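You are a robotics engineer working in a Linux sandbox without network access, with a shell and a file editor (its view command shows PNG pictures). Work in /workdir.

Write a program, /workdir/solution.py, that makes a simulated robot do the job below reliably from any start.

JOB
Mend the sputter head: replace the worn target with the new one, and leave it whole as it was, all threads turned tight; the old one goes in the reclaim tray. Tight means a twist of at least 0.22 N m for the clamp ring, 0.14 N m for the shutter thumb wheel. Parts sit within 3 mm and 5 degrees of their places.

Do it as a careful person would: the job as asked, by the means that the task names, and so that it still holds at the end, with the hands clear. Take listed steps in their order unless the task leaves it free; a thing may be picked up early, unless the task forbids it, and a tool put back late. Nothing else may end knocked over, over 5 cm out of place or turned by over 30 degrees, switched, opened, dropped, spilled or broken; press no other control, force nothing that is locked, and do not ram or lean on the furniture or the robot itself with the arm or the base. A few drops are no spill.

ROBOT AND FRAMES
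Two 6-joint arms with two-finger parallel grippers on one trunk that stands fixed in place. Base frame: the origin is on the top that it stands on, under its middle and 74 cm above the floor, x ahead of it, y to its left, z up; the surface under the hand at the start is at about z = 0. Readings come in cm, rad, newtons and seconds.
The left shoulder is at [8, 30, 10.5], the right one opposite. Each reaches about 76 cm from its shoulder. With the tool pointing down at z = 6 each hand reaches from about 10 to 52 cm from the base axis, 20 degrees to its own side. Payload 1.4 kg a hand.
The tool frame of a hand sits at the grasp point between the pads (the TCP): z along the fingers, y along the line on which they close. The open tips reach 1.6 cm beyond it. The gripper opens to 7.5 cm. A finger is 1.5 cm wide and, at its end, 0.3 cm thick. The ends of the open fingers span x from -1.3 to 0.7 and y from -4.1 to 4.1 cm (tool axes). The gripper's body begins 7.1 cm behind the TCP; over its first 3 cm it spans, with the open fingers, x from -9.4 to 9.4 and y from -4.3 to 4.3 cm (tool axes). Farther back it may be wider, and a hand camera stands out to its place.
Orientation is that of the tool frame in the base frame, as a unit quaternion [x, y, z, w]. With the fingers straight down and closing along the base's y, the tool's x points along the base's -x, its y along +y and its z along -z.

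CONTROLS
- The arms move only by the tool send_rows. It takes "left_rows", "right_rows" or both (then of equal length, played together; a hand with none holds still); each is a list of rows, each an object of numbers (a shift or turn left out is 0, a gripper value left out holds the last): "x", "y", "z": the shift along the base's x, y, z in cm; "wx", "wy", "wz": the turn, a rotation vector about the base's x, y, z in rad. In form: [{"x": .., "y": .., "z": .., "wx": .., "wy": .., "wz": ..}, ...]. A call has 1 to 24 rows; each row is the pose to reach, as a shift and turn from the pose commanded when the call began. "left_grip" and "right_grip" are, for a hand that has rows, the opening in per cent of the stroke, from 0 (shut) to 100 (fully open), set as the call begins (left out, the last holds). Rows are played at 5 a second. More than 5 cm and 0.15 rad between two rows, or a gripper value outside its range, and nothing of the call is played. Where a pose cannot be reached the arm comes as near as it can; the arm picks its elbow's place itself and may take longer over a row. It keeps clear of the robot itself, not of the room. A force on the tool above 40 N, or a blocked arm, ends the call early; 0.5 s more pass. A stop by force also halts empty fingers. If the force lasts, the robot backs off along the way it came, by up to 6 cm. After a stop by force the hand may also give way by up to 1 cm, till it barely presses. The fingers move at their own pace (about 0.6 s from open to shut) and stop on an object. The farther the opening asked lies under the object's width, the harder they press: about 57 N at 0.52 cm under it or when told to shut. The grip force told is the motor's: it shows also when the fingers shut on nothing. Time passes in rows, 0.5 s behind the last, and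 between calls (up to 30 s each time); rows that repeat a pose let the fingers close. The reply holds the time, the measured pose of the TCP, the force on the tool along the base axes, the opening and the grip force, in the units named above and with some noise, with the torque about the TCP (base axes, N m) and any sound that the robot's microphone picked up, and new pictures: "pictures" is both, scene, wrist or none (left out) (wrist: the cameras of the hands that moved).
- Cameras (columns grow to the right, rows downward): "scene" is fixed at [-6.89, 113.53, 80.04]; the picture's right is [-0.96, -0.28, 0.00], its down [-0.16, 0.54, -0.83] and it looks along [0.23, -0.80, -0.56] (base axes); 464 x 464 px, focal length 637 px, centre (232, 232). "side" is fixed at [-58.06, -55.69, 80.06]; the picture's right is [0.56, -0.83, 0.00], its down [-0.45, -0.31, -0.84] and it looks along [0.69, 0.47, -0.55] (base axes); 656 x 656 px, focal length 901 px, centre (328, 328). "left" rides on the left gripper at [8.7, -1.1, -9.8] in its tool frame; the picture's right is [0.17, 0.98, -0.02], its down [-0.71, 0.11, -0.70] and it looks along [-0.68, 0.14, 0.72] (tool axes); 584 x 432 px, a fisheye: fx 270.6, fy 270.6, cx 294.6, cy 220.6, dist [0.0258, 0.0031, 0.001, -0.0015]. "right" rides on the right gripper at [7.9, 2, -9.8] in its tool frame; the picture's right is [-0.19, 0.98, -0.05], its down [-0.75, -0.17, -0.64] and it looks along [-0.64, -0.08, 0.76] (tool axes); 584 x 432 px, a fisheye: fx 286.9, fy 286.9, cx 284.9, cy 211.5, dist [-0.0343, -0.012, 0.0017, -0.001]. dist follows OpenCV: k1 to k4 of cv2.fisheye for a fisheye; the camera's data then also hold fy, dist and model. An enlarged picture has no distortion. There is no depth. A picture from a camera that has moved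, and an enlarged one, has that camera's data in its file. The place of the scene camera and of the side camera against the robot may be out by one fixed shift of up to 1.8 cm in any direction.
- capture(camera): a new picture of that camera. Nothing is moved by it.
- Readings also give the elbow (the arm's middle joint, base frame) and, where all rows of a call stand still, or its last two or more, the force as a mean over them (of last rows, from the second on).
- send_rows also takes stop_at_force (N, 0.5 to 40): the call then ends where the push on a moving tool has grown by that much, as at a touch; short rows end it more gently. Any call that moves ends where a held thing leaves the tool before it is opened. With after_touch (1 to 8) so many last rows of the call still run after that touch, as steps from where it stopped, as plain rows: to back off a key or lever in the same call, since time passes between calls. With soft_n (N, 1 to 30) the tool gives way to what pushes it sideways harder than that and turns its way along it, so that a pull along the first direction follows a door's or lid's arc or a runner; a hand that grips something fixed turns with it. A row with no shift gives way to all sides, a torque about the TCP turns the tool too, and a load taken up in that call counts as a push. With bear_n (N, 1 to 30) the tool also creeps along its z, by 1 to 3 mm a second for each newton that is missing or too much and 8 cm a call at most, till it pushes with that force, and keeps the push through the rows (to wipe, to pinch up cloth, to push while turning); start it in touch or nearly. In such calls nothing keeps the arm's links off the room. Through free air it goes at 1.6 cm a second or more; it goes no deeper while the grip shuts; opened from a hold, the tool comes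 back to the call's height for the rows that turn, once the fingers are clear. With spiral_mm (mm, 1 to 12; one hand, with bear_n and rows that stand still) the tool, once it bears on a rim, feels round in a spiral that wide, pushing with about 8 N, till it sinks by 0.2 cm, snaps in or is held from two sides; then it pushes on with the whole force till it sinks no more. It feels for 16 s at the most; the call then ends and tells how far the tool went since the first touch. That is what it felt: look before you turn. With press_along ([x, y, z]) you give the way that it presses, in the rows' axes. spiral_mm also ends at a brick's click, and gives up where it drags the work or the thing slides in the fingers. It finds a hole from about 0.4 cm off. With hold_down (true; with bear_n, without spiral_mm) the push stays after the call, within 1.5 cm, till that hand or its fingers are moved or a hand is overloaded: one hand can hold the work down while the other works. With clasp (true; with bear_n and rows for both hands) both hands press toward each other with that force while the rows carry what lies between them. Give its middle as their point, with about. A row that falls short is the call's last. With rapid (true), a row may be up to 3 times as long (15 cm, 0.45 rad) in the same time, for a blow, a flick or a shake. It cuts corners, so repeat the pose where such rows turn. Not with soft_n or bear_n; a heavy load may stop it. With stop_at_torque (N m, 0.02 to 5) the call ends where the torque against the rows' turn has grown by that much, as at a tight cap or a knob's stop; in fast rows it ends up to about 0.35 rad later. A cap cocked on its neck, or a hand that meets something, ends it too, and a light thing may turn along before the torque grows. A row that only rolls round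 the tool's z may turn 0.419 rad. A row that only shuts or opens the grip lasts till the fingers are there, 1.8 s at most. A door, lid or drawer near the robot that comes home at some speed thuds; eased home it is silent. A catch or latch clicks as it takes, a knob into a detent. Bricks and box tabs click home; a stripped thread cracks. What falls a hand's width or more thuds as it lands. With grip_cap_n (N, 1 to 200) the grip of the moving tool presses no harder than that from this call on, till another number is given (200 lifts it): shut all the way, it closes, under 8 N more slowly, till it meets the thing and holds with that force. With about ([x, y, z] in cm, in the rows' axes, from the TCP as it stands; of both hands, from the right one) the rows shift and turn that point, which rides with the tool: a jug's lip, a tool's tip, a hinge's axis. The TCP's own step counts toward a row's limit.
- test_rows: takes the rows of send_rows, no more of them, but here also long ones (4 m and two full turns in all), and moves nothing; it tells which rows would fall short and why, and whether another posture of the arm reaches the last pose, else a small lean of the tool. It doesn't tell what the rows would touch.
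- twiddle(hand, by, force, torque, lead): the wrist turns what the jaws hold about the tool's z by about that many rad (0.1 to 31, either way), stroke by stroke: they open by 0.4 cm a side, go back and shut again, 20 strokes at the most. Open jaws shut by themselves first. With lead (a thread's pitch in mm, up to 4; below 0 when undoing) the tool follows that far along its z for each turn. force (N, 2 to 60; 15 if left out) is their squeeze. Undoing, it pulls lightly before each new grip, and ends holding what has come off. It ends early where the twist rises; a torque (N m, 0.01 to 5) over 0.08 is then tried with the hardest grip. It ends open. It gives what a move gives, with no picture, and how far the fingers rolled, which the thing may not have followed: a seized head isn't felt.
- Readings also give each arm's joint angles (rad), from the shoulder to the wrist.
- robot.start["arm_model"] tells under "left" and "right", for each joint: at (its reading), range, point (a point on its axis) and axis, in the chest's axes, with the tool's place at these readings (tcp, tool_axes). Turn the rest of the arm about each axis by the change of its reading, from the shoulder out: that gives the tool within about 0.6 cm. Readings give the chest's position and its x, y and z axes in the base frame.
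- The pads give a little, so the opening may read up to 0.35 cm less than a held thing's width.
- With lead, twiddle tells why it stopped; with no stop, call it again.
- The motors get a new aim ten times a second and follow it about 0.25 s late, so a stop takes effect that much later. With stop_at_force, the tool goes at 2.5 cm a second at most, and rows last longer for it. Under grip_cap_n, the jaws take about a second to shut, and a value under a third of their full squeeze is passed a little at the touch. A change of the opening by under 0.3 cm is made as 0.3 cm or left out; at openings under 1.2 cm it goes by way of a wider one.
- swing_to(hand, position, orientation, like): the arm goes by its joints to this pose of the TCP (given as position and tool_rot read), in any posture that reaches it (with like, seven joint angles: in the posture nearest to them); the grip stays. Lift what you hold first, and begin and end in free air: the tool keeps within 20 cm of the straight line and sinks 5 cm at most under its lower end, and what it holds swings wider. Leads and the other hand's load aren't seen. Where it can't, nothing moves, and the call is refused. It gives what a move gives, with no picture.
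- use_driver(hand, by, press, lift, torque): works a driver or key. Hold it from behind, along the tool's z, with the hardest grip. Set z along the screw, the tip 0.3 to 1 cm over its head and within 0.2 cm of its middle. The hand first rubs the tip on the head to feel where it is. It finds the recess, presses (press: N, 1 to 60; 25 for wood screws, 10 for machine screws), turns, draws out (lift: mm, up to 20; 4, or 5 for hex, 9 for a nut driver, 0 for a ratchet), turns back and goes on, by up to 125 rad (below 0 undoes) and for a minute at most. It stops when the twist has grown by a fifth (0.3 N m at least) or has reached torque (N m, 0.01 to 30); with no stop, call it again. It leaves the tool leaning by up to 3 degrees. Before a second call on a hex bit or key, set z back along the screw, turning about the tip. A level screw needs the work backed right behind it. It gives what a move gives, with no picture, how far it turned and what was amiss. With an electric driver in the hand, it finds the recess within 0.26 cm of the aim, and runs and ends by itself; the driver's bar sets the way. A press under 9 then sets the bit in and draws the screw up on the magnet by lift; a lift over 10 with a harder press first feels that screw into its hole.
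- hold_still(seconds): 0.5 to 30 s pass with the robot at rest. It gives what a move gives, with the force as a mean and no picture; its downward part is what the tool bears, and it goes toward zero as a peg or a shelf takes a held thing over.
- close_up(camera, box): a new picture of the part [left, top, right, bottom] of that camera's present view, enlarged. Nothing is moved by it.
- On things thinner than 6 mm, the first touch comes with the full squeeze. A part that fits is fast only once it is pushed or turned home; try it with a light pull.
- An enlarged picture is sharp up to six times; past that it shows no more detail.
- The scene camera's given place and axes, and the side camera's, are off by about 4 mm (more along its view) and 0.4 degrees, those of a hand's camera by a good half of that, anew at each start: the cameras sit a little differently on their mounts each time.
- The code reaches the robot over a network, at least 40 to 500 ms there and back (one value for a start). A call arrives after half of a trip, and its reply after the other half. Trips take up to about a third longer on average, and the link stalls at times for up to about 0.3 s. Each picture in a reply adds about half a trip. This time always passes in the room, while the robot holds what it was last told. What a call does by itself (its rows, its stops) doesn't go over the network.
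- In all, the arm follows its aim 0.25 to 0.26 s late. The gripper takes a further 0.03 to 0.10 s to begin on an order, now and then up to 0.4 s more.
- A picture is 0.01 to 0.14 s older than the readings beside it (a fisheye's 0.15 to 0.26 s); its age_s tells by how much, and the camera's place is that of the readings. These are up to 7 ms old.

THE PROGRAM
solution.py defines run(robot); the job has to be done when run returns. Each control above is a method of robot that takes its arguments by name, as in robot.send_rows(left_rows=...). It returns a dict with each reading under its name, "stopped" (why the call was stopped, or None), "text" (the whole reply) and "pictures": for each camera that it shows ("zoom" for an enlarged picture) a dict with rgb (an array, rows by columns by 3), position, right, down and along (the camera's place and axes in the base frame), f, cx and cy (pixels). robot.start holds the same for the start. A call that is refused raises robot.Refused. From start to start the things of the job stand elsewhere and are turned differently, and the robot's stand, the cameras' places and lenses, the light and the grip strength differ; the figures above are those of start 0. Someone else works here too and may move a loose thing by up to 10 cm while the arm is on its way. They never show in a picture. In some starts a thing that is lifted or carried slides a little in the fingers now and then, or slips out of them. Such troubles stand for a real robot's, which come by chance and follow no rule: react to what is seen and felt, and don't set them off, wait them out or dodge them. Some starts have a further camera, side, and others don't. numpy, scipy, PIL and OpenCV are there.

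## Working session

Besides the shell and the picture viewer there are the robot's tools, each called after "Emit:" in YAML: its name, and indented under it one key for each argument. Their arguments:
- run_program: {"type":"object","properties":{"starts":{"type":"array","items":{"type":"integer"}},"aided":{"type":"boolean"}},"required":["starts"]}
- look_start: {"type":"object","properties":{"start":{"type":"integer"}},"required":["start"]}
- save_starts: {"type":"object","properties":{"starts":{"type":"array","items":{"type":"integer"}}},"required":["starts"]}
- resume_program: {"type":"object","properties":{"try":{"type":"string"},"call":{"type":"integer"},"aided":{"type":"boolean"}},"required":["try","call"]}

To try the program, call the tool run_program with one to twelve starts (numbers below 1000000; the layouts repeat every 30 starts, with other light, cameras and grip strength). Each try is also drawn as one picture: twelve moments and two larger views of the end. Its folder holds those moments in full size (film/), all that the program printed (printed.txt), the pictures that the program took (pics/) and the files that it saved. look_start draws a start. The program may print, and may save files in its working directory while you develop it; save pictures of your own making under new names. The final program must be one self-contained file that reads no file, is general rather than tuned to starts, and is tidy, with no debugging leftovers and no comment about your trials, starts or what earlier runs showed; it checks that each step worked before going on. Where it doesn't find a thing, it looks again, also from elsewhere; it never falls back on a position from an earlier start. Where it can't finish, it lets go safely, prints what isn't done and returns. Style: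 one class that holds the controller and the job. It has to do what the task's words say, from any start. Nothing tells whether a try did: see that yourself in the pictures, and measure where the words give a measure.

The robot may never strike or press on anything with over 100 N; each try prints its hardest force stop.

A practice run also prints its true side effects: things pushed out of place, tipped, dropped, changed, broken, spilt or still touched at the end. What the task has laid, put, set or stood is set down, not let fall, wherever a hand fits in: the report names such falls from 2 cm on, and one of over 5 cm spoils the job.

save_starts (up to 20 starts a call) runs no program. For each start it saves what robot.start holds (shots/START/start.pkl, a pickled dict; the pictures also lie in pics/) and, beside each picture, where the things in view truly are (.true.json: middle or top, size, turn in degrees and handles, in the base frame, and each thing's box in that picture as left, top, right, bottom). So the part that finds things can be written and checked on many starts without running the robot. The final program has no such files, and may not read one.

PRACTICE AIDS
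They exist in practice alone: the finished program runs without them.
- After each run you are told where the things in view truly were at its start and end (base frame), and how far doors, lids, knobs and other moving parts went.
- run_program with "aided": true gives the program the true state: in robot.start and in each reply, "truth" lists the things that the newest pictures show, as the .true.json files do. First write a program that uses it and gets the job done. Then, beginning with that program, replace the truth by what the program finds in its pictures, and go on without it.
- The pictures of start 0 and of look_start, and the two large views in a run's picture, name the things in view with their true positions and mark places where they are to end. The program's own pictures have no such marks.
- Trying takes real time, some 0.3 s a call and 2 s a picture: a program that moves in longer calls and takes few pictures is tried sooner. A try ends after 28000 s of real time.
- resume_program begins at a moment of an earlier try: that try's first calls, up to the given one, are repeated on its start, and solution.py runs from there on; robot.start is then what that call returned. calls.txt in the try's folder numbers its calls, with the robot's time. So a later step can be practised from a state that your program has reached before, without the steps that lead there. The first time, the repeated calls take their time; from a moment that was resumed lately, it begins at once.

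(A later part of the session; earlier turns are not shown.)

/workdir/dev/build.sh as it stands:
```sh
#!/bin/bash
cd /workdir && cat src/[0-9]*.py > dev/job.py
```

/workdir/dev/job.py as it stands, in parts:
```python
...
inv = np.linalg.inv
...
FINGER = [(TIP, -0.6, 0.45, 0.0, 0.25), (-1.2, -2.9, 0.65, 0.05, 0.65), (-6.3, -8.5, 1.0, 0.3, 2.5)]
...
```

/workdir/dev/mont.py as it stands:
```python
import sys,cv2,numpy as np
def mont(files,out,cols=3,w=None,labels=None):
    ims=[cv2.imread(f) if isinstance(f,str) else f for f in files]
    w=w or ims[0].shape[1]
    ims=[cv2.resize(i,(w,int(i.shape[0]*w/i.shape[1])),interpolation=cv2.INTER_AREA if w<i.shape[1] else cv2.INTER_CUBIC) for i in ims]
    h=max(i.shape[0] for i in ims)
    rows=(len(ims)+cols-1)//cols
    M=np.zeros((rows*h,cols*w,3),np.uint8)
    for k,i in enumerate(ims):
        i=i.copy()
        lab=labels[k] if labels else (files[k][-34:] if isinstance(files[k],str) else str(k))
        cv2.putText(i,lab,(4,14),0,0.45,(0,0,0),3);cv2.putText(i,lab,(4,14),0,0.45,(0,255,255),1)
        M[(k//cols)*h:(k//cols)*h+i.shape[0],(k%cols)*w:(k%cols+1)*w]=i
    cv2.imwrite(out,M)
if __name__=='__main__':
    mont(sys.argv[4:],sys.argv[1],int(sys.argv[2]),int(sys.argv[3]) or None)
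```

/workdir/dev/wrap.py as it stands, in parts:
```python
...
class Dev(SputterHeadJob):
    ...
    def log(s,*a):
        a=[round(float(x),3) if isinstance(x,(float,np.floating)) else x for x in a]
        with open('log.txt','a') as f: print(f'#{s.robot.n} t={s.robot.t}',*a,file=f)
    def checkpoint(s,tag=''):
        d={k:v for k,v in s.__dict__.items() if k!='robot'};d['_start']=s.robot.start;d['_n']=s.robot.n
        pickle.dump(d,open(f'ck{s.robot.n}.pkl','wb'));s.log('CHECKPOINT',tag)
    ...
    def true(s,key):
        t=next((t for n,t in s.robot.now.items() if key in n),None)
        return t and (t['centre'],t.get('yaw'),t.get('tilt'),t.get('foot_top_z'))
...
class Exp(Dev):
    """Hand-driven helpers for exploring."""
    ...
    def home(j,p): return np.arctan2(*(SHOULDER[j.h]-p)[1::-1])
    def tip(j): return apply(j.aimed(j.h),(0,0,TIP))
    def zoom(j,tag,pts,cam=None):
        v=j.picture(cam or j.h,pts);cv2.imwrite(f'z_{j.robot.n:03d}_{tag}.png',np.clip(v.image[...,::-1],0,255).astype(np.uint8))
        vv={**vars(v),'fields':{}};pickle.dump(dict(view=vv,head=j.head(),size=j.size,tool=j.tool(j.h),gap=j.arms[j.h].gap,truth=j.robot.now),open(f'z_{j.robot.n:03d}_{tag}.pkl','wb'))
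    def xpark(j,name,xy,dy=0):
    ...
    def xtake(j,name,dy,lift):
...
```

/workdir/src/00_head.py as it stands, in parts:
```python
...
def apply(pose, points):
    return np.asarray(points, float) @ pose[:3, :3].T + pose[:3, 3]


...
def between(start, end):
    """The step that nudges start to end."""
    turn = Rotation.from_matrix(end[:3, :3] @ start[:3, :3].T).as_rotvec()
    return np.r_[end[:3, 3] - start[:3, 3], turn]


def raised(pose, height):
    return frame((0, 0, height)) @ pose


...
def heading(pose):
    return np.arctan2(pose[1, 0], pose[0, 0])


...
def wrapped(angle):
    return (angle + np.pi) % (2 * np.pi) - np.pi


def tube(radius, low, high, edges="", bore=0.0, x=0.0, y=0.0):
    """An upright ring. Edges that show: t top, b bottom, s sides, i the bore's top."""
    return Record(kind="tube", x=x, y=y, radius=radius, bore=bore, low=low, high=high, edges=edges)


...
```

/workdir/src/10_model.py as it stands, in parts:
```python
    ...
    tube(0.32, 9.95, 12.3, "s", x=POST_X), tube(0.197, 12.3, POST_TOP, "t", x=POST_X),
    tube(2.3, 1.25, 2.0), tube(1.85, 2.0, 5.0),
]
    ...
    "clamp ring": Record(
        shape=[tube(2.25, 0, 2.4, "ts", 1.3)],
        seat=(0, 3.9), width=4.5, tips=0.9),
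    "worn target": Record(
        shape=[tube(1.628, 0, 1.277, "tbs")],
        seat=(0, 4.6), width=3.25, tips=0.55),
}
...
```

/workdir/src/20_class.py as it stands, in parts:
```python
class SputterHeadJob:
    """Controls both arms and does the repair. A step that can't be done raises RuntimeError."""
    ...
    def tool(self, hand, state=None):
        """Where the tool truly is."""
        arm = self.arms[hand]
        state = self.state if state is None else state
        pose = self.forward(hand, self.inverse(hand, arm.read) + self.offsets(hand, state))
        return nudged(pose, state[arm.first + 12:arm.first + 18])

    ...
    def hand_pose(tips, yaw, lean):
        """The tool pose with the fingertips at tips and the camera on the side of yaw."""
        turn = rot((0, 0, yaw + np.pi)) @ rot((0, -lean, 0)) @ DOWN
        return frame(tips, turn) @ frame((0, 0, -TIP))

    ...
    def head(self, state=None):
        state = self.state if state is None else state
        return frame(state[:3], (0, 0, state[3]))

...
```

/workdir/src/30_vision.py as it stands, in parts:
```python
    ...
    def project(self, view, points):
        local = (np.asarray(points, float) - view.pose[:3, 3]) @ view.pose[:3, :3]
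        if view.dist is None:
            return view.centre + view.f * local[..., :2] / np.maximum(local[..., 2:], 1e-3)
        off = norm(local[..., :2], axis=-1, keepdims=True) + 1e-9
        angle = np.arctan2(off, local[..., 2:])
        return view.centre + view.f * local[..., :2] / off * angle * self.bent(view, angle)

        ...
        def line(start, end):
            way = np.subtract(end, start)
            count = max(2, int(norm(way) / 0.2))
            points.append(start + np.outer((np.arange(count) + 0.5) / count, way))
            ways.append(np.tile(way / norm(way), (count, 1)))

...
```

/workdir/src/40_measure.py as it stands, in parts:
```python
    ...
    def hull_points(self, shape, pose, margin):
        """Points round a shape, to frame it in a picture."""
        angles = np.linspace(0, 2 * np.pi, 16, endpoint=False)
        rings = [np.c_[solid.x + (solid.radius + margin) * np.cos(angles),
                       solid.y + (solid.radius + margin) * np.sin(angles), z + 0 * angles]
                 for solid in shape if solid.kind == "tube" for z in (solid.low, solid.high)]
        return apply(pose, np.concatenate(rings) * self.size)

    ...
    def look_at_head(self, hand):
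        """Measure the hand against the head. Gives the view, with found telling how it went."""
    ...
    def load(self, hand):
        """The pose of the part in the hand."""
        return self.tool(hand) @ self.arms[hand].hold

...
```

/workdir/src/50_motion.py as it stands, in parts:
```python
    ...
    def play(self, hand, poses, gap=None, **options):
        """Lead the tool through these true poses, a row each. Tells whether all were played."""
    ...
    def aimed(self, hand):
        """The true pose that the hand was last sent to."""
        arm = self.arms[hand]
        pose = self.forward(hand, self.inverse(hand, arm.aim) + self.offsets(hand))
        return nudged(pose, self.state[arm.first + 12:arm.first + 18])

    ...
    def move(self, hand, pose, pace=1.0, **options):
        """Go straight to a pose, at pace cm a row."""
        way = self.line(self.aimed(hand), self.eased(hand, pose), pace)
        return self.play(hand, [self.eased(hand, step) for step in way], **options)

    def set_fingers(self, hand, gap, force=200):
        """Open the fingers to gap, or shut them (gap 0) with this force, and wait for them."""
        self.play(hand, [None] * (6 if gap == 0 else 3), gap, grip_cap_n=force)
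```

Emit:
resume_program:
  try: "009_start0"
  call: 140
  aided: true

```text
start 0: the program ran to its end; ended at 273 s after 45 calls; force stops 0; side effects: none; picture: runs/010_start0/film.png
truly, at the start (base frame, cm): head flange middle [26.0, 16.2, 6.0], turned -52.0 degrees; new target middle [27.0, 47.1, 1.4], turned -43.0 degrees; aperture ring middle [26.0, 16.2, 7.0], turned -52.0 degrees; shutter middle [27.4, 14.5, 8.8], turned -52.0 degrees; friction collar middle [29.6, 11.7, 10.1], turned -52.0 degrees; cathode shield middle [26.0, 16.2, 4.1], turned -52.0 degrees; shutter thumb wheel middle [29.6, 11.6, 11.2], turned -52.0 degrees; spu scrap top [21.7, -12.3, 0.4], turned -79.0 degrees; orange duster middle [36.6, -24.6, 2.1], its own corners [[35.8, -22.5, 0.1], [34.6, -33.4, 0.3], [32.1, -17.9, 1.1], [40.2, -14.6, 0.1]], 18% lying open; leaflet middle [49.2, 16.6, 13.1], turned -103.0 degrees; spares board middle [31.5, 46.9, 0.4], turned -105.0 degrees; reclaim tray middle [21.7, -12.3, 1.2], turned -79.0 degrees; jar lid middle [68.4, -8.4, 8.0], turned 54.0 degrees; sample jar middle [68.4, -8.4, 4.2], turned 54.0 degrees; code reader book-in key middle [79.2, 13.8, 2.9], slid to -0.0 (shut 0.0, open 0.3)
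truly, at the end (base frame, cm): head flange middle [26.0, 16.2, 6.0], turned -52.0 degrees; new target middle [27.0, 47.1, 1.4], turned -43.0 degrees; aperture ring middle [14.4, 7.8, 5.6], turned -43.0 degrees; shutter middle [32.1, 36.1, 0.8], turned -1.0 degrees; friction collar middle [29.7, 30.3, 0.4], turned -9.0 degrees; clamp ring middle [26.0, 16.2, 5.1], turned -52.0 degrees; cathode shield middle [14.4, 7.8, 2.7], turned -43.0 degrees; shutter thumb wheel middle [24.7, 30.3, 0.7], turned 148.0 degrees; worn target middle [26.0, 16.2, 5.1], turned -52.0 degrees; spu scrap top [21.7, -12.3, 0.4], turned -79.0 degrees; orange duster middle [36.6, -24.6, 2.1], its own corners [[35.8, -22.5, 0.1], [34.6, -33.4, 0.3], [32.1, -17.9, 1.1], [40.2, -14.6, 0.1]], 18% lying open; leaflet middle [49.2, 16.6, 13.1], turned -103.0 degrees; reclaim tray middle [21.7, -12.3, 1.2], turned -79.0 degrees; spares board middle [31.5, 46.9, 0.4], turned -105.0 degrees; jar lid middle [68.4, -8.4, 8.0], turned 54.0 degrees; sample jar middle [68.4, -8.4, 4.2], turned 54.0 degrees
truly, parts that move: code reader book-in key slides from 0 (shut) to 3 (open) mm: -0 at the start, -0 to -0 on the way, -0 at the end
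#144 t=224.0   fit head 0.577 d [-0.   -0.11 -0.03] [-0.4 -0.3 -0. ]
#146 t=226.3   fit head 0.525 d [-0.07 -0.13 -0.03] [-0.3 -0.3 -0. ]
#149 t=231.3 grip shield 5.33 [0.02 0.07 0.09]
#150 t=235.5 lifted [-0.06  0.02 -0.33] ([26.0, 16.2, 10.6], -52.0, 0, [7.9, 13.4])
#151 t=235.5   fit shield 0.587 d [-0.    0.08  0.08] [-0.1 -0.2 -0. ]
#151 t=235.5 tips above foot 3.766
#155 t=241.7   fit shield 0.63 d [-0.    0.01  0.02] [ 0. -0. -0.]
#156 t=243.4 down [13.96  8.04  0.11] -0.085 ([14.3, 7.8, 2.8], -43.0, 0, [0.0, 5.5])
#159 t=245.9 parked ([14.4, 7.8, 2.7], -43.0, 0, [0.0, 5.5])
#160 t=247.4 CHECKPOINT shield parked
#163 t=250.8   fit head 0.509 d [ 0.01 -0.    0.05] [-1.1 -0.6 -0.2]
#168 t=257.2   fit head 0.527 d [0.03 0.04 0.09] [-0.1  0.2  0.1]
#174 t=265.9   fit head 0.561 d [ 0.21  0.04 -0.12] [ 0.2 -0.5 -0.2]
#181 t=271.0   fit head 0.587 d [-0.05 -0.07  0.04] [ 0.3 -0.4 -0.2]
#185 t=272.8 CHECKPOINT 
#185 t=272.8 ['head flange', 'new target', 'aperture ring', 'shutter', 'friction collar', 'cathode shield', 'shutter thumb wheel', 'spu scrap', 'orange duster', 'leaflet', 'reclaim tray', 'jar lid', 'sample jar', 'spares board', 'clamp ring', 'worn target']

[{'name': 'clamp ring', 'centre': [26.0, 16.2, 5.1], 'size': [4.4, 4.4, 2.0], 'yaw': -52.0, 'tilt': 0, 'foot_top_z': [4.1, 6.0]}, {'name': 'worn target', 'centre': [26.0, 16.2, 5.1], 'size': [3.1, 3.1, 1.2], 'yaw': -52.0, 'tilt': 0, 'foot_top_z': [4.5, 5.8]}]
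```

```bash
cd /workdir && python3 dev/mont.py v/a.jpg 4 480 runs/010_start0/z_*.png
```

```text
(no output)
```

View /workdir/v/a.jpg

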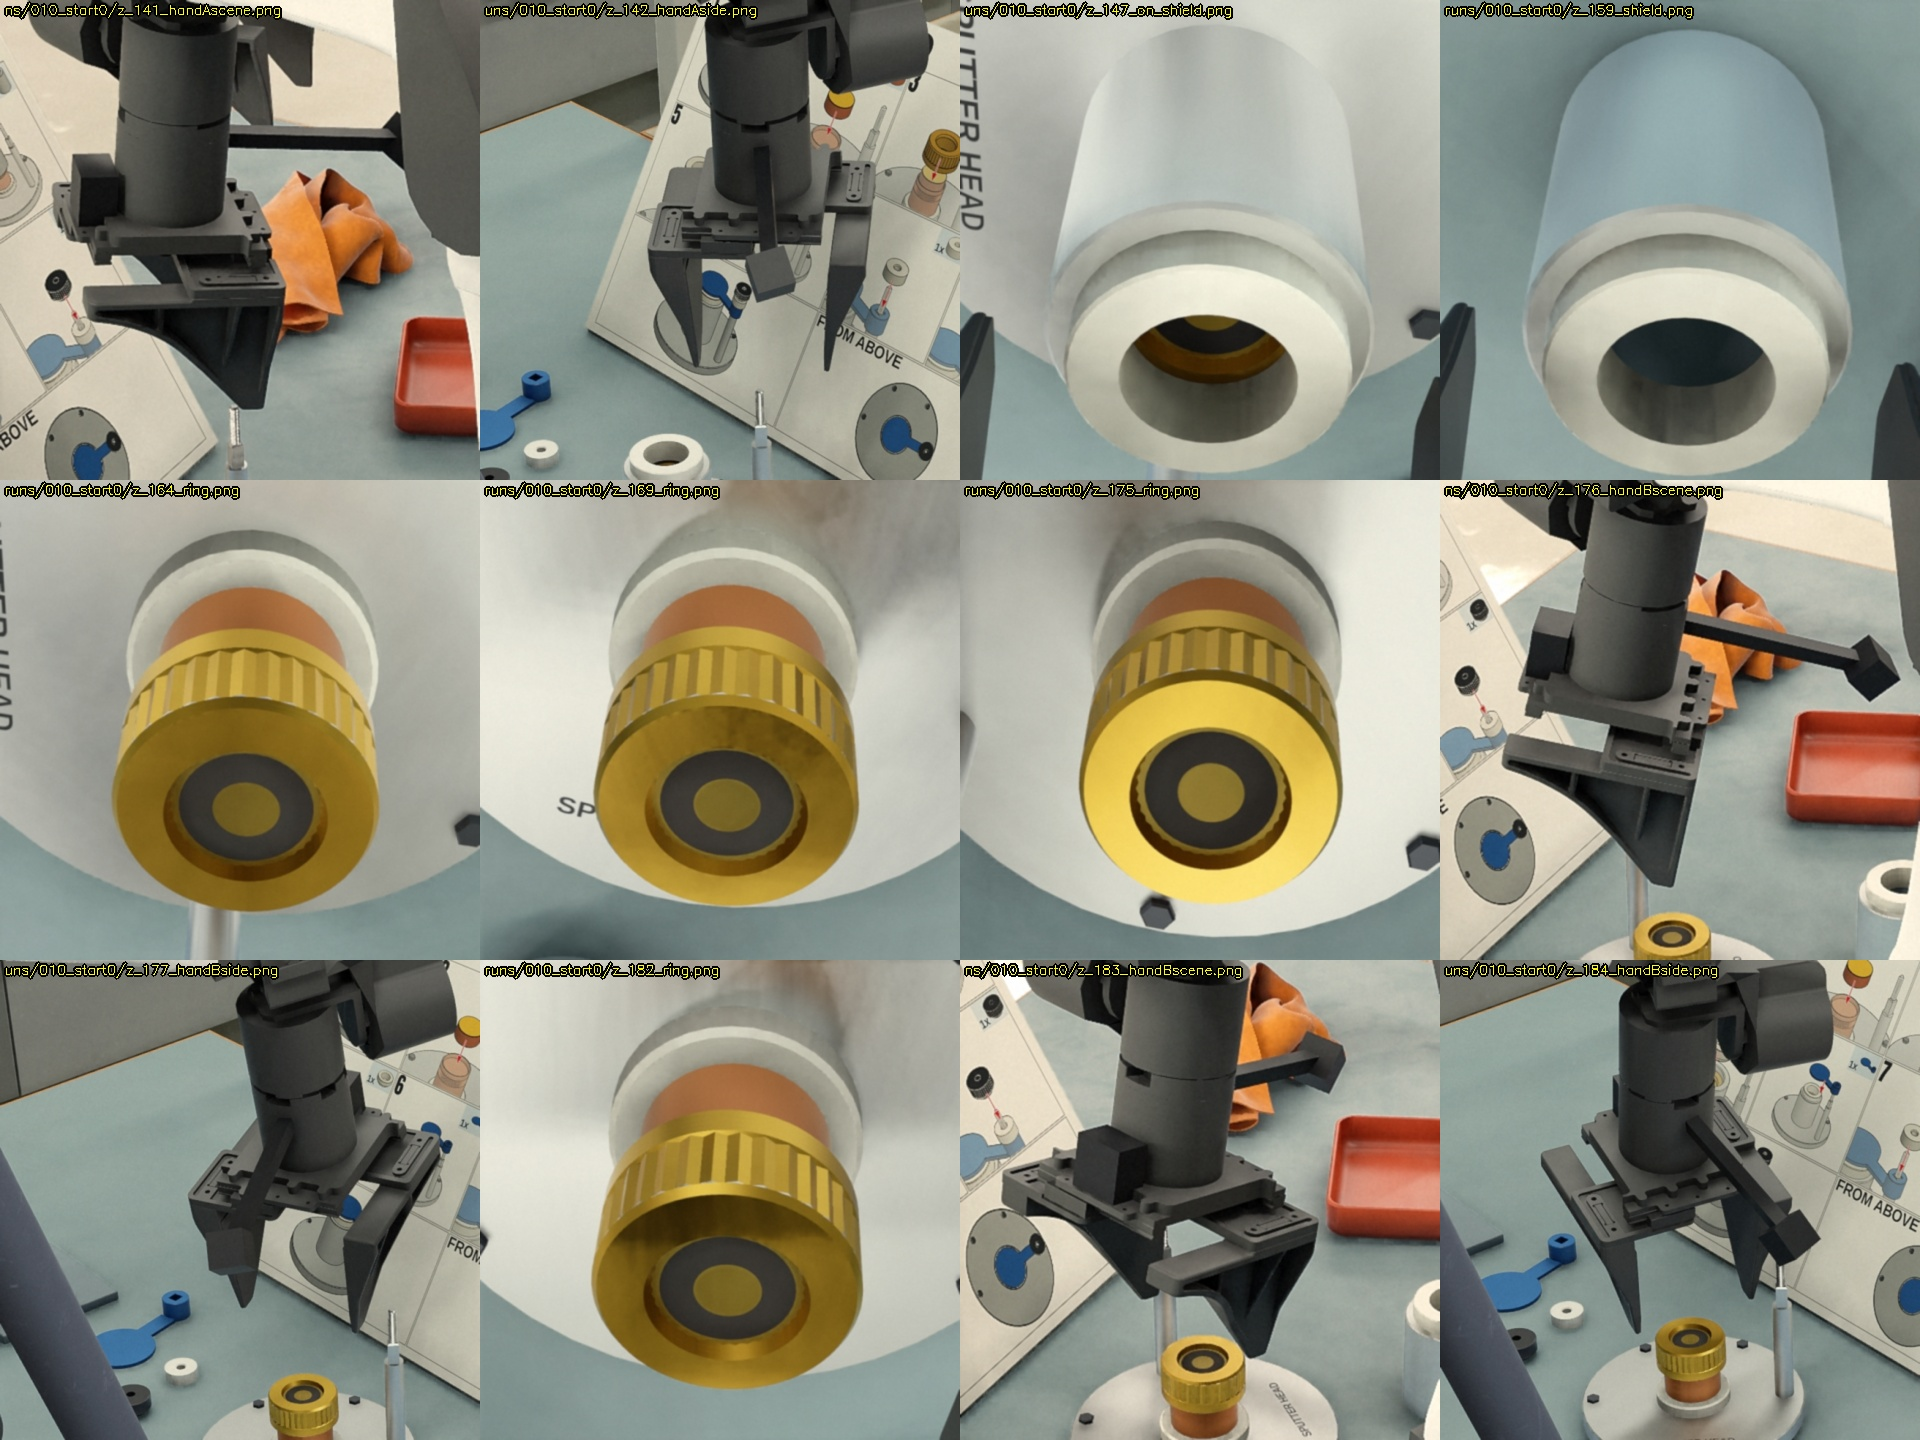

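```bash
cd /workdir && cat dev/ba.py; cat > dev/t6.py <<'EOF'
import sys; sys.path.insert(0,'/workdir/dev')
from wrap import *
j=SputterHeadJob.__new__(SputterHeadJob)
ims=[]
for n in ('141_handAscene','176_handBscene','142_handAside','184_handBside'):
    d=pickle.load(open(f'runs/010_start0/z_{n}.pkl','rb'));v=Record(**d['view']);T=d['tool'];g=d['gap']
    im=cv2.resize(np.clip((v.image[...,::-1]/255)**.6*255,0,255).astype(np.uint8),(900,900),interpolation=cv2.INTER_CUBIC);z=900/v.image.shape[0]
    def px(p): return tuple(np.round(j.project(v,apply(T,p))*z).astype(int))
    for s in (-1,1):
        pts=[(c[1],s*(g/2+c[4]),c[0]) for c in FINGER][::-1]+[(c[2],s*(g/2+c[4]),c[0]) for c in FINGER]
        for a,b in zip(pts,pts[1:]+pts[:1]): cv2.line(im,px(a),px(b),(0,255,0),1)
    for x in range(-10,12,2):
        for zz in range(-16,3,2): cv2.circle(im,px((x,0,zz)),3 if x==0 or zz==0 else 1,(0,255,255),-1)
    ims.append(im)
cv2.imwrite('v/a.jpg',np.vstack([np.hstack(ims[:2]),np.hstack(ims[2:])]))
EOF
python3 dev/t6.py
```

```text
from vis import *
def bundle(obs,fn,par,free,iters=8,reaches=(3,2,2,1.5,1.5,1,1,1),verbose=True):
    """obs: list of [view,T,k,key]; fn(par,key)->shape"""
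    for it in range(iters):
        reach=reaches[min(it,len(reaches)-1)]
        A=np.eye(len(free))*100;b=np.zeros(len(free));keep=[];sc=[]
        for o in obs:
            v,T,k,key=o[:4]
            sh=fn(par,key);eye=apply(inv(T),v['T'][:3,3])/k
            P,D,I=outline(sh,eye,0.2);X=apply(T,P*k)
            ok=~hidden(sh,P,eye)
            for s2,B,kk in v['blinds']: ok&=~hidden(s2,apply(inv(B),X)/kk,apply(inv(B),v['T'][:3,3])/kk,0.05)
            uv=project(v,X);h,w=v['img'].shape[:2]
            ok&=(uv[:,0]>3)&(uv[:,0]<w-4)&(uv[:,1]>3)&(uv[:,1]<h-4)
            X=X[ok];uv,n,d,w=match(v,X,D[ok]@T[:3,:3].T,reach)
            J=jacobian(v,X,uv,n,T[:3,3]);K=[]
            for f in free:
                P2=outline(fn({**par,f:par[f]+1e-6},key),eye,0.2)[0]
                K.append((((P2-P)[ok]*k*1e6)@T[:3,:3].T*J[:,:3]).sum(1) if P2.shape==P.shape else np.zeros(len(X)))
            K=np.array(K).T;ww=w/(1+(d/(0.6*reach))**2)
            Hi=np.linalg.inv(J.T@(J*ww[:,None])+np.diag([4,4,4,400,400,400]));C=J.T@(K*ww[:,None]);g=J.T@(ww*d)
            A+=K.T@(K*ww[:,None])-C.T@Hi@C;b+=K.T@(ww*d)-C.T@Hi@g;keep.append((Hi,C,g));sc.append(w.mean())
        x=np.linalg.solve(A,b)
        for f,dx in zip(free,x):par[f]+=dx
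        for o,(Hi,C,g) in zip(obs,keep): o[1]=nudge(o[1],Hi@(g-C@x))
    if verbose: print('score',np.mean(sc).round(3),{f:round(float(par[f]),3) for f in free})
    return sc
```

View /workdir/v/a.jpg

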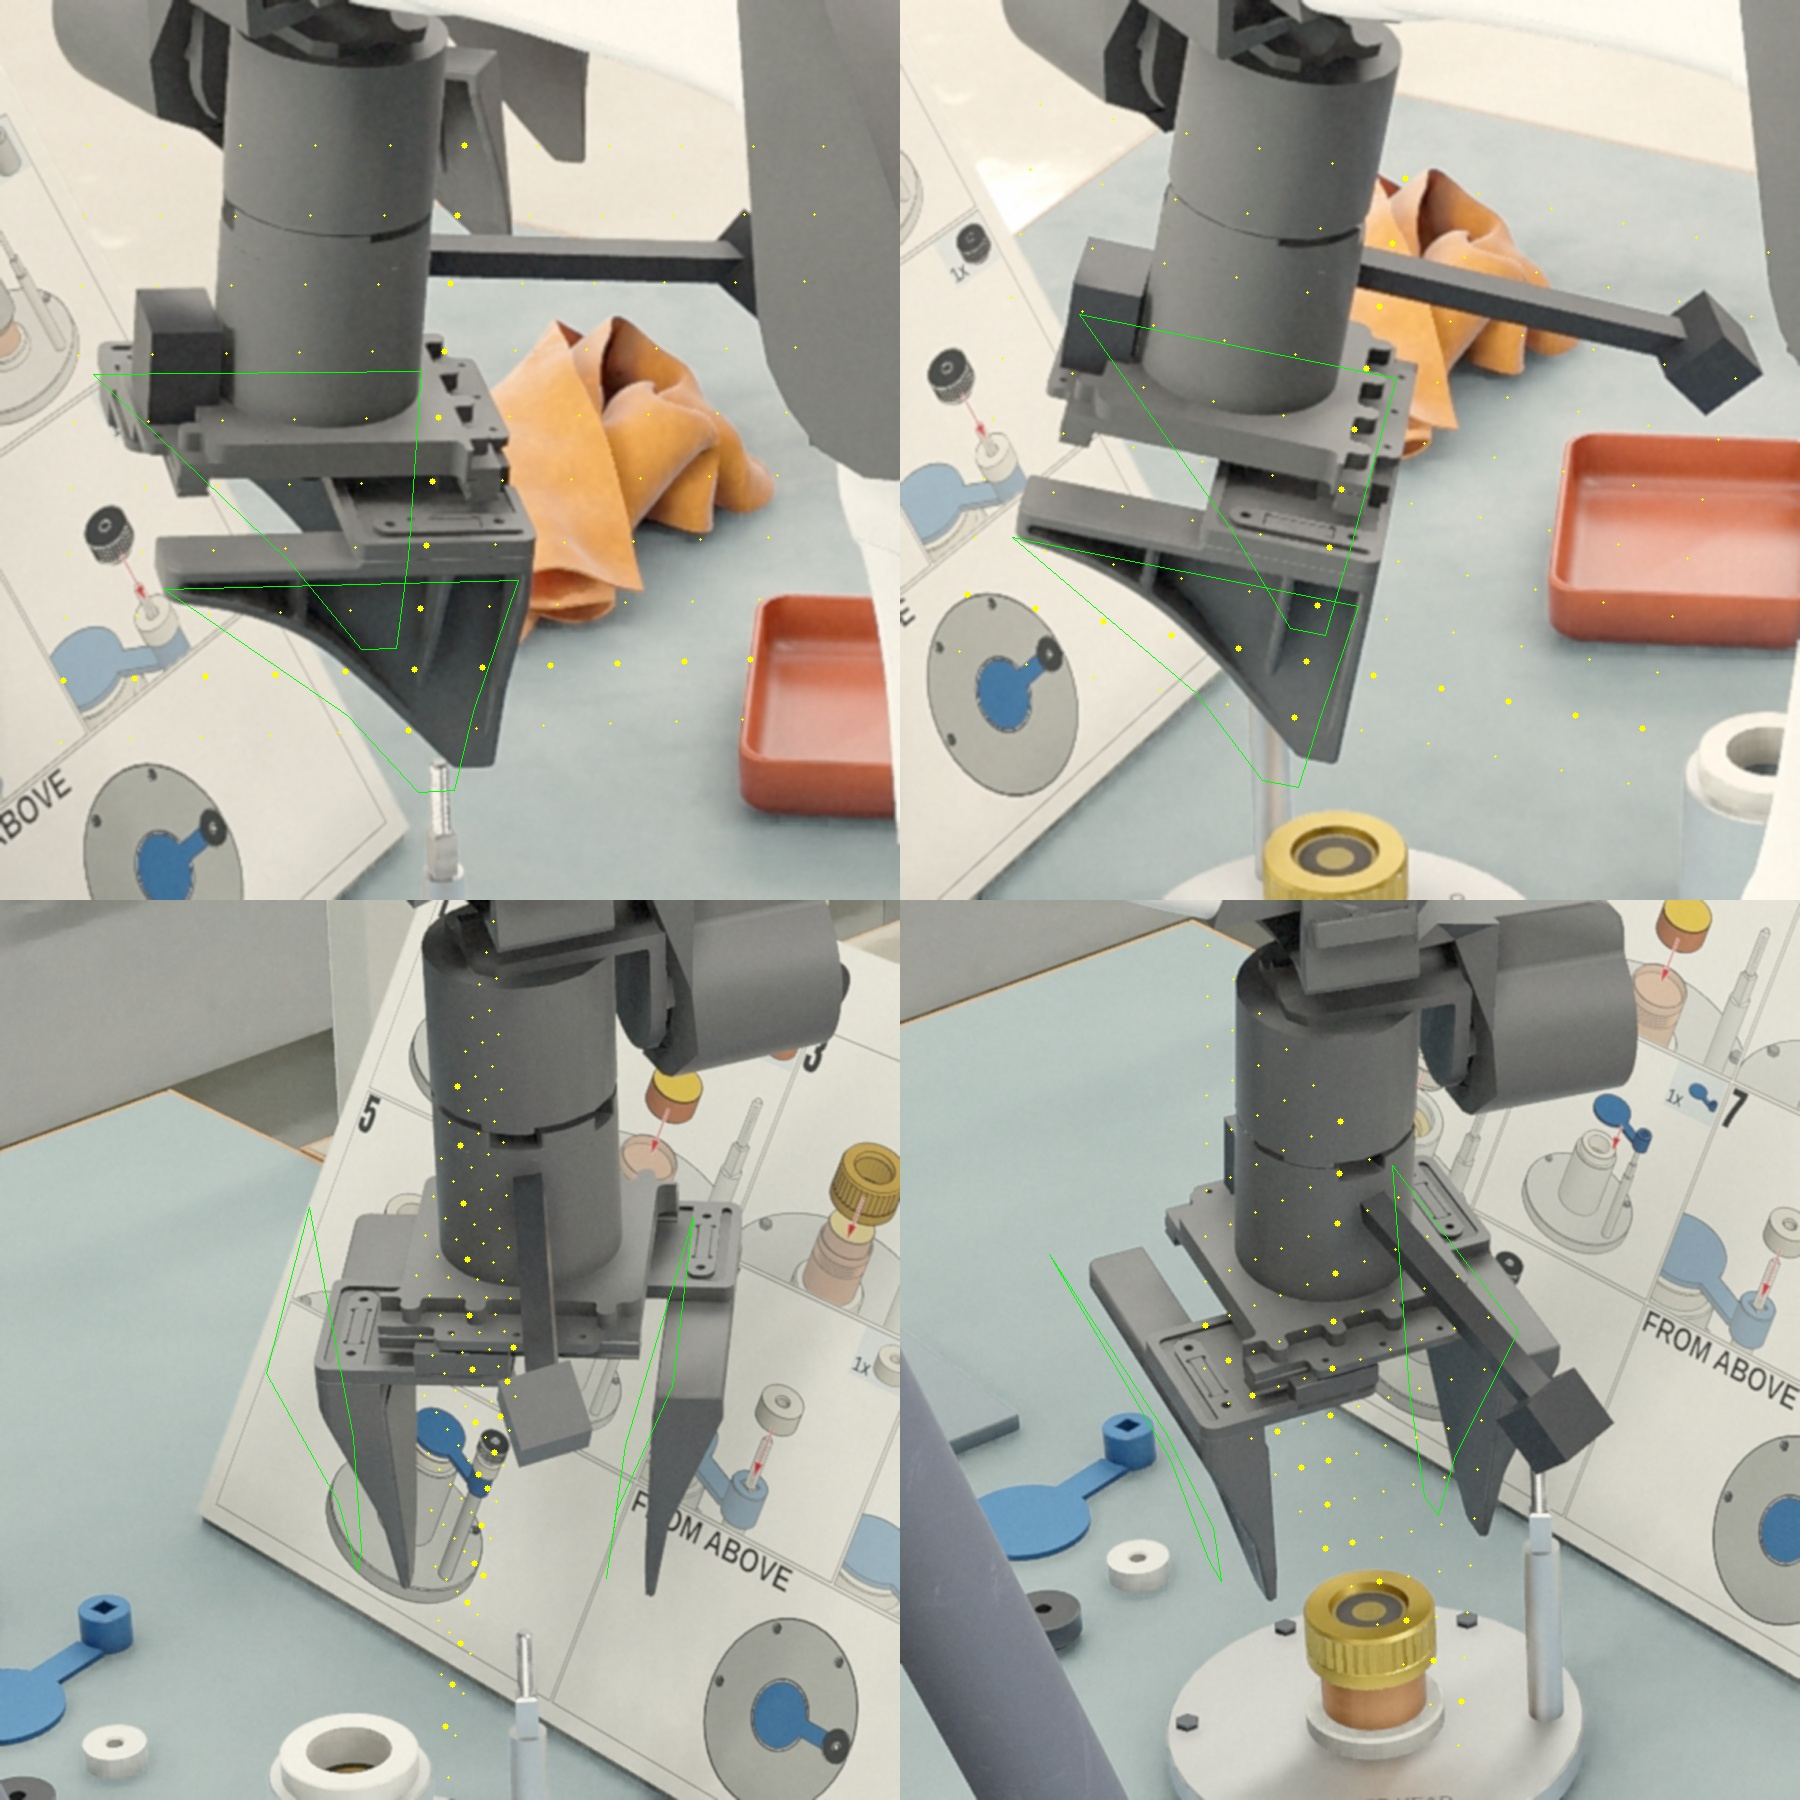

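```bash
cd /workdir && python3 - <<'EOF'
import re
p='src/10_model.py';s=open(p).read()
s=s.replace('tube(2.3, 1.25, 2.0), tube(1.85, 2.0, 5.0),','tube(2.45, 1.25, 1.9), tube(1.8, 1.9, 5.0),')
s=s.replace('''shape=[tube(2.25, 0, 2.4, "ts", 1.3)],
        seat=(0, 3.9), width=4.5, tips=0.9)''','''shape=[tube(2.29, 0, 2.0, "tbs", 1.4)],
        seat=(0, 4.27), width=4.58, tips=0.7)''')
s=s.replace('seat=(0, 4.6), width=3.25','seat=(0, 4.72), width=3.25')
open(p,'w').write(s)
EOF
dev/build.sh; cat > solution.py <<'EOF'
import sys; sys.path.insert(0,'/workdir/dev')
from wrap import *
def run(robot):
    j=Exp(robot,'010_start0/ck185.pkl');h='left';arm=j.arms[h];j.L=L=0.3
    def post(z): return j.seat('clamp ring')[:3,3]+[0,0,z]
    y0=j.home(post(0));z=0.7;A=1.8
    j.move(h,j.hand_pose(post(10),y0+1.7,L),2,gap=5.8)
    j.move(h,j.hand_pose(post(2.5),y0+1.7,L),2);j.look_at_head(h)
    j.move(h,j.hand_pose(post(z),y0+1.7,L),1)
    for a in np.arange(1.5,-1.9,-0.3):
        j.move(h,j.hand_pose(post(z),y0+a,L));j.log('sweep',a,between(j.aimed(h),j.tool(h))*[1,1,1,57,57,57],j.reply['left_wrist_force'],j.reply['left_ft_torque'])
    j.look_at_head(h)
    for i in range(14):
        y=y0+wrapped(heading(j.aimed(h))-y0)
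        j.play(h,[j.hand_pose(post(z),y,L)]*2+[j.hand_pose(post(z),a,L) for a in np.linspace(y,y0-A,11)[1:]],gap=5.8,rapid=True,grip_cap_n=200)
        e0=between(j.aimed(h),j.tool(h))
        S=j.tool(h)
        a0=-A
        if i==0:
            j.set_fingers(h,0)
            for a0 in -A+np.array([0.01,0.02,0.04,0.07,0.1,0.15,0.2,0.3,0.5]):
                j.move(h,j.hand_pose(post(z),y0+a0,L));j.log('break',a0+A,between(j.aimed(h),j.tool(h))*[1,1,1,57,57,57],j.reply['left_ft_torque'],j.true('clamp'))
        way=[j.hand_pose(post(z),y0+a0,L)]*3+[j.hand_pose(post(z+0.2),a,L) for a in np.linspace(y0+a0,y0+A,13)[1:]]
        j.play(h,way+[raised(way[-1],0.8)]*2,gap=0,rapid=True)
        d=between(S,j.tool(h))
        j.log('stroke',i,e0[:3],arm.gap,'rise',d[2],j.reply['left_wrist_force'],j.true('clamp'),j.true('flange'))
        z+=0.1*2*A/2/np.pi
        if d[2]>0.7: break
    j.checkpoint('ring free')
    arm.hold=inv(j.tool(h))@raised(j.seat('clamp ring'),d[2]+z-0.7);j.mounted.remove('clamp ring')
    j.move(h,raised(j.aimed(h),2.5),0.4);j.move(h,j.hand_pose(j.tip(),y0+0.9,L))
    j.xpark('clamp ring',(23,38),0.5)
    p=j.state[:3]+[0,0,14]
    j.move(h,j.hand_pose(p,j.home(p),L),2,gap=7.5)
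    for dy,z in ((-1.7,8),(-0.3,7),(1.5,7)):
        p=j.state[:3]+[0,0,z]
        j.move(h,j.hand_pose(p,j.home(p)+dy,L),2);j.look_at_head(h)
        j.zoom('target',j.hull_points([tube(2.8,1,7)],j.head(),.3))
    j.checkpoint('target bare')
    j.xtake('worn target',0,2);j.xpark('worn target',(21,1),0.5)
    p=j.state[:3]+[0,0,14]
    j.move(h,j.hand_pose(p,j.home(p),L),2,gap=7.5)
    for dy,z in ((-1.7,8),(-0.3,7),(1.5,7)):
        p=j.state[:3]+[0,0,z]
        j.move(h,j.hand_pose(p,j.home(p)+dy,L),2);j.look_at_head(h)
        j.zoom('bare',j.hull_points([tube(2.8,1,7)],j.head(),.3))
    j.checkpoint('bare')
    print(''.join(l for l in open('log.txt')))
EOF
```

```text
(no output)
```

Emit:
resume_program:
  try: "010_start0"
  call: 185
  aided: true

```text
start 0: the program ran to its end; ended at 419 s after 96 calls; force stops 0; side effects: the hand isn't clear of spu base; picture: runs/011_start0/film.png
truly, at the start (base frame, cm): head flange middle [26.0, 16.2, 6.0], turned -52.0 degrees; new target middle [27.0, 47.1, 1.4], turned -43.0 degrees; aperture ring middle [26.0, 16.2, 7.0], turned -52.0 degrees; shutter middle [27.4, 14.5, 8.8], turned -52.0 degrees; friction collar middle [29.6, 11.7, 10.1], turned -52.0 degrees; cathode shield middle [26.0, 16.2, 4.1], turned -52.0 degrees; shutter thumb wheel middle [29.6, 11.6, 11.2], turned -52.0 degrees; spu scrap top [21.7, -12.3, 0.4], turned -79.0 degrees; orange duster middle [36.6, -24.6, 2.1], its own corners [[35.8, -22.5, 0.1], [34.6, -33.4, 0.3], [32.1, -17.9, 1.1], [40.2, -14.6, 0.1]], 18% lying open; leaflet middle [49.2, 16.6, 13.1], turned -103.0 degrees; spares board middle [31.5, 46.9, 0.4], turned -105.0 degrees; reclaim tray middle [21.7, -12.3, 1.2], turned -79.0 degrees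; jar lid middle [68.4, -8.4, 8.0], turned 54.0 degrees; sample jar middle [68.4, -8.4, 4.2], turned 54.0 degrees; code reader book-in key middle [79.2, 13.8, 2.9], slid to -0.0 (shut 0.0, open 0.3)
truly, at the end (base frame, cm): head flange middle [26.4, 15.2, 6.0], turned -73.0 degrees; new target middle [27.0, 47.1, 1.4], turned -43.0 degrees; aperture ring middle [14.4, 7.8, 5.6], turned -43.0 degrees; shutter middle [32.1, 36.1, 0.8], turned -1.0 degrees; friction collar middle [29.7, 30.3, 0.4], turned -9.0 degrees; clamp ring middle [23.8, 37.5, 1.0], turned 117.0 degrees; cathode shield middle [14.4, 7.8, 2.7], turned -43.0 degrees; shutter thumb wheel middle [24.7, 30.3, 0.7], turned 148.0 degrees; worn target middle [21.8, 0.2, 0.6], turned -74.0 degrees; spu scrap top [21.7, -12.3, 0.4], turned -79.0 degrees; orange duster middle [36.6, -24.6, 2.1], its own corners [[35.8, -22.5, 0.1], [34.6, -33.4, 0.3], [32.1, -17.9, 1.1], [40.2, -14.6, 0.1]], 18% lying open; leaflet middle [49.2, 16.6, 13.1], turned -103.0 degrees; reclaim tray middle [21.7, -12.3, 1.2], turned -79.0 degrees; spares board middle [31.5, 46.9, 0.4], turned -105.0 degrees; jar lid middle [68.4, -8.4, 8.0], turned 54.0 degrees; sample jar middle [68.4, -8.4, 4.2], turned 54.0 degrees
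truly, parts that move: code reader book-in key slides from 0 (shut) to 3 (open) mm: -0 at the start, -0 to -0 on the way, -0 at the end
[-0.05, -0.2, -0.05] ([26.3, 15.0, 5.1], -57.0, 0, [4.1, 6.1])
#213 t=305.3 break 0.5 [ 0.6  -0.16  0.07 -0.55 -1.32 -0.81] [-0.1, -0.26, -0.08] ([26.3, 15.0, 5.1], -45.0, 0, [4.1, 6.1])
#215 t=309.8 stroke 0 [ 0.34 -0.07  0.03] 4.14 rise 0.482 [-3.4, -2.9, -6.7] ([26.3, 15.0, 5.1], 135.0, 0, [4.1, 6.1]) ([26.3, 15.0, 6.0], -72.0, 0, [0.0, 12.0])
#219 t=318.2 stroke 1 [ 0.38  0.05 -0.06] 4.28 rise 0.281 [-1.6, -3.0, -8.2] ([26.4, 15.2, 5.2], -60.0, 0, [4.2, 6.2]) ([26.4, 15.2, 6.0], -73.0, 0, [0.0, 12.0])
#223 t=326.3 stroke 2 [ 0.22 -0.01  0.05] 4.32 rise 0.186 [-2.4, -3.7, -7.7] ([26.4, 15.2, 5.3], 124.0, 0, [4.3, 6.3]) ([26.4, 15.2, 6.0], -73.0, 0, [0.0, 12.0])
#227 t=334.4 stroke 3 [ 0.19 -0.01 -0.1 ] 4.32 rise 0.254 [-3.6, -1.4, -7.1] ([26.4, 15.2, 5.3], -53.0, 0, [4.3, 6.3]) ([26.4, 15.2, 6.0], -73.0, 0, [0.0, 12.0])
#231 t=342.6 stroke 4 [ 0.17 -0.01 -0.02] 4.36 rise 0.783 [-1.5, -1.3, -2.7] ([26.3, 15.6, 6.0], 133.0, 4, [4.8, 7.2]) ([26.4, 15.2, 6.0], -73.0, 0, [0.0, 12.0])
#231 t=342.6 CHECKPOINT ring free
#234 t=347.2   fit ring 0.357 d [ 0.11 -0.26 -0.31] [-0.5  0.9  0.2]
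#234 t=347.2 tips above foot 1.061
#238 t=354.2   fit ring 0.408 d [ 0.07 -0.11  0.06] [-0.3 -0.8  0.7]
#239 t=355.9 down [23.42 38.67 -0.01] -0.005 ([23.8, 37.6, 1.1], 117.0, 2, [0.0, 2.1])
#242 t=358.4 parked ([23.8, 37.5, 1.0], 117.0, 0, [0.0, 2.0])
#243 t=360.3 CHECKPOINT clamp ring parked
#246 t=368.3   fit head 0.12 d [ 0.45 -0.27  0.22] [ 0.4  0.4 -0.2]
#249 t=372.3   fit head 0.209 d [ 0.04 -0.73  0.29] [0.9 0.5 0.5]
#252 t=377.0   fit head 0.208 d [ 0.48 -0.68 -0.24] [ 0.2  0.3 -0.1]
#253 t=377.0 CHECKPOINT target bare
#255 t=381.4   fit head 0.138 d [-0.12 -0.63  0.16] [ 0.1 -0.5  0.2]
#257 t=383.6   fit head 0.229 d [ 0.05 -0.78  0.27] [1.  0.6 0.3]
#260 t=388.6 grip worn target 2.99 [-0.21 -0.33  0.04]
#261 t=390.4 lifted [-0.22  0.15 -0.42] ([26.5, 15.9, 6.7], -73.0, 1, [6.0, 7.3])
#262 t=390.4   fit target 0.246 d [-0.05 -0.03  0.6 ] [3.3 6.1 0.8]
#262 t=390.4 tips above foot 0.994
#266 t=397.2   fit target 0.191 d [ 0.15 -0.16  0.45] [2.9 5.5 0.9]
#267 t=399.0 down [21.15  1.38  0.14] -0.005 ([21.8, 0.2, 0.6], -74.0, 2, [0.0, 1.3])
#270 t=401.6 parked ([21.8, 0.2, 0.6], -74.0, 0, [0.0, 1.2])
#271 t=403.5 CHECKPOINT worn target parked
#274 t=409.9   fit head 0.11 d [ 0.16  0.17 -0.14] [-0.2  0.2 -0. ]
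#277 t=413.6   fit head 0.115 d [ 0.24 -0.53  0.22] [ 0.6  0.4 -0.2]
#280 t=418.2   fit head 0.159 d [0.11 0.14 0.03] [-0.1  0.2 -0.1]
#281 t=418.2 CHECKPOINT bare
```

```bash
cd /workdir && head -30 runs/011_start0/log.txt | cut -c1-200;  python3 dev/mont.py v/a.jpg 5 380 runs/011_start0/z_*.png runs/011_start0/fits/0234*.jpg
```

```text
#188 t=275.2   fit head 0.558 d [ 0.04  0.1  -0.04] [ 0.7 -0.6  0.3]
#190 t=277.7 sweep 1.5 [-0.09  0.03 -0.09  0.56  0.53  0.11] [1.7, -0.6, 0.0] [-0.03, 0.03, 0.01]
#191 t=278.9 sweep 1.2 [ 0.11  0.01 -0.03  0.38 -0.    0.17] [1.4, -1.3, 0.6] [0.05, -0.01, 0.07]
#192 t=280.1 sweep 0.9 [ 0.05  0.05 -0.07  0.33  0.13  0.2 ] [-2.1, -1.2, -0.4] [0.03, -0.01, 0.06]
#193 t=281.5 sweep 0.6 [ 0.42  0.28  0.08  0.85 -0.7   1.2 ] [-1.3, 2.2, -1.1] [-0.1, 0.2, 0.11]
#194 t=282.8 sweep 0.3 [ 1.05 -0.3   0.08 -1.22 -1.38  3.91] [2.4, 0.5, -0.6] [-0.22, 0.43, 0.58]
#195 t=284.2 sweep -0.0 [ 1.34 -1.17  0.25 -3.68 -1.75  4.33] [2.7, -0.3, -0.5] [-0.64, 0.28, 0.54]
#196 t=285.6 sweep -0.3 [ 0.13 -0.06  0.05  0.   -0.41  0.35] [-1.2, -0.7, -0.4] [-0.04, -0.05, 0.0]
#197 t=287.0 sweep -0.6 [-0.05 -0.02 -0.13  0.22  0.02  0.22] [1.1, -0.8, -1.0] [-0.05, -0.01, 0.06]
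#198 t=288.4 sweep -0.9 [ 0.01  0.12 -0.04  0.19 -0.04  0.11] [-5.5, 1.4, -2.7] [0.04, -0.03, 0.09]
#199 t=289.7 sweep -1.2 [-0.03  0.02 -0.02  0.   -0.23  0.22] [-2.3, 0.5, -1.4] [0.03, -0.02, 0.06]
#200 t=291.1 sweep -1.5 [ 0.21  0.11  0.01  0.15 -0.58  0.55] [-3.8, 0.9, -2.2] [-0.02, -0.08, 0.08]
#201 t=292.5 sweep -1.8 [ 0.36 -0.04  0.01 -0.26 -0.75  0.47] [-0.8, -0.7, 1.3] [0.03, -0.05, 0.04]
#202 t=292.5   fit head 0.128 d [0.19 0.01 0.2 ] [-0.4 -0.5  0.2]
#205 t=298.5 break 0.01 [ 0.85 -0.46  0.05 -1.22 -1.96 -0.77] [-0.2, -0.22, -0.04] ([26.3, 15.0, 5.1], -74.0, 0, [4.1, 6.0])
#206 t=299.3 break 0.02 [ 0.9  -0.41  0.04 -1.2  -1.95 -1.06] [-0.3, -0.25, -0.05] ([26.3, 15.0, 5.1], -74.0, 0, [4.1, 6.0])
#207 t=300.1 break 0.04 [ 0.87 -0.41  0.06 -1.12 -1.79 -1.26] [-0.15, -0.07, -0.1] ([26.3, 15.0, 5.1], -72.0, 0, [4.1, 6.0])
#208 t=300.9 break 0.07 [ 0.88 -0.36  0.06 -1.06 -1.97 -0.4 ] [-0.04, -0.1, -0.04] ([26.3, 15.0, 5.1], -70.0, 0, [4.1, 6.0])
#209 t=301.6 break 0.1 [ 0.84 -0.37  0.07 -0.93 -1.9  -0.97] [-0.13, -0.27, -0.12] ([26.3, 15.0, 5.1], -69.0, 0, [4.1, 6.0])
#210 t=302.4 break 0.15 [ 0.81 -0.28  0.05 -0.76 -1.63 -0.82] [-0.07, -0.18, -0.09] ([26.3, 15.0, 5.1], -65.0, 0, [4.1, 6.0])
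#211 t=303.3 break 0.2 [ 0.79 -0.3   0.07 -0.73 -1.78 -0.29] [0.3, 0.16, -0.06] ([26.3, 15.0, 5.1], -62.0, 0, [4.1, 6.0])
#212 t=304.1 break 0.3 [ 0.77 -0.24  0.07 -0.71 -1.72 -0.77] [-0.05, -0.2, -0.05] ([26.3, 15.0, 5.1], -57.0, 0, [4.1, 6.1])
#213 t=305.3 break 0.5 [ 0.6  -0.16  0.07 -0.55 -1.32 -0.81] [-0.1, -0.26, -0.08] ([26.3, 15.0, 5.1], -45.0, 0, [4.1, 6.1])
#215 t=309.8 stroke 0 [ 0.34 -0.07  0.03] 4.14 rise 0.482 [-3.4, -2.9, -6.7] ([26.3, 15.0, 5.1], 135.0, 0, [4.1, 6.1]) ([26.3, 15.0, 6.0], -72.0, 0, [0.0, 12.0])
#219 t=318.2 stroke 1 [ 0.38  0.05 -0.06] 4.28 rise 0.281 [-1.6, -3.0, -8.2] ([26.4, 15.2, 5.2], -60.0, 0, [4.2, 6.2]) ([26.4, 15.2, 6.0], -73.0, 0, [0.0, 12.0])
#223 t=326.3 stroke 2 [ 0.22 -0.01  0.05] 4.32 rise 0.186 [-2.4, -3.7, -7.7] ([26.4, 15.2, 5.3], 124.0, 0, [4.3, 6.3]) ([26.4, 15.2, 6.0], -73.0, 0, [0.0, 12.0])
#227 t=334.4 stroke 3 [ 0.19 -0.01 -0.1 ] 4.32 rise 0.254 [-3.6, -1.4, -7.1] ([26.4, 15.2, 5.3], -53.0, 0, [4.3, 6.3]) ([26.4, 15.2, 6.0], -73.0, 0, [0.0, 12.0])
#231 t=342.6 stroke 4 [ 0.17 -0.01 -0.02] 4.36 rise 0.783 [-1.5, -1.3, -2.7] ([26.3, 15.6, 6.0], 133.0, 4, [4.8, 7.2]) ([26.4, 15.2, 6.0], -73.0, 0, [0.0, 12.0])
#231 t=342.6 CHECKPOINT ring free
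#234 t=347.2   fit ring 0.357 d [ 0.11 -0.26 -0.31] [-0.5  0.9  0.2]
```

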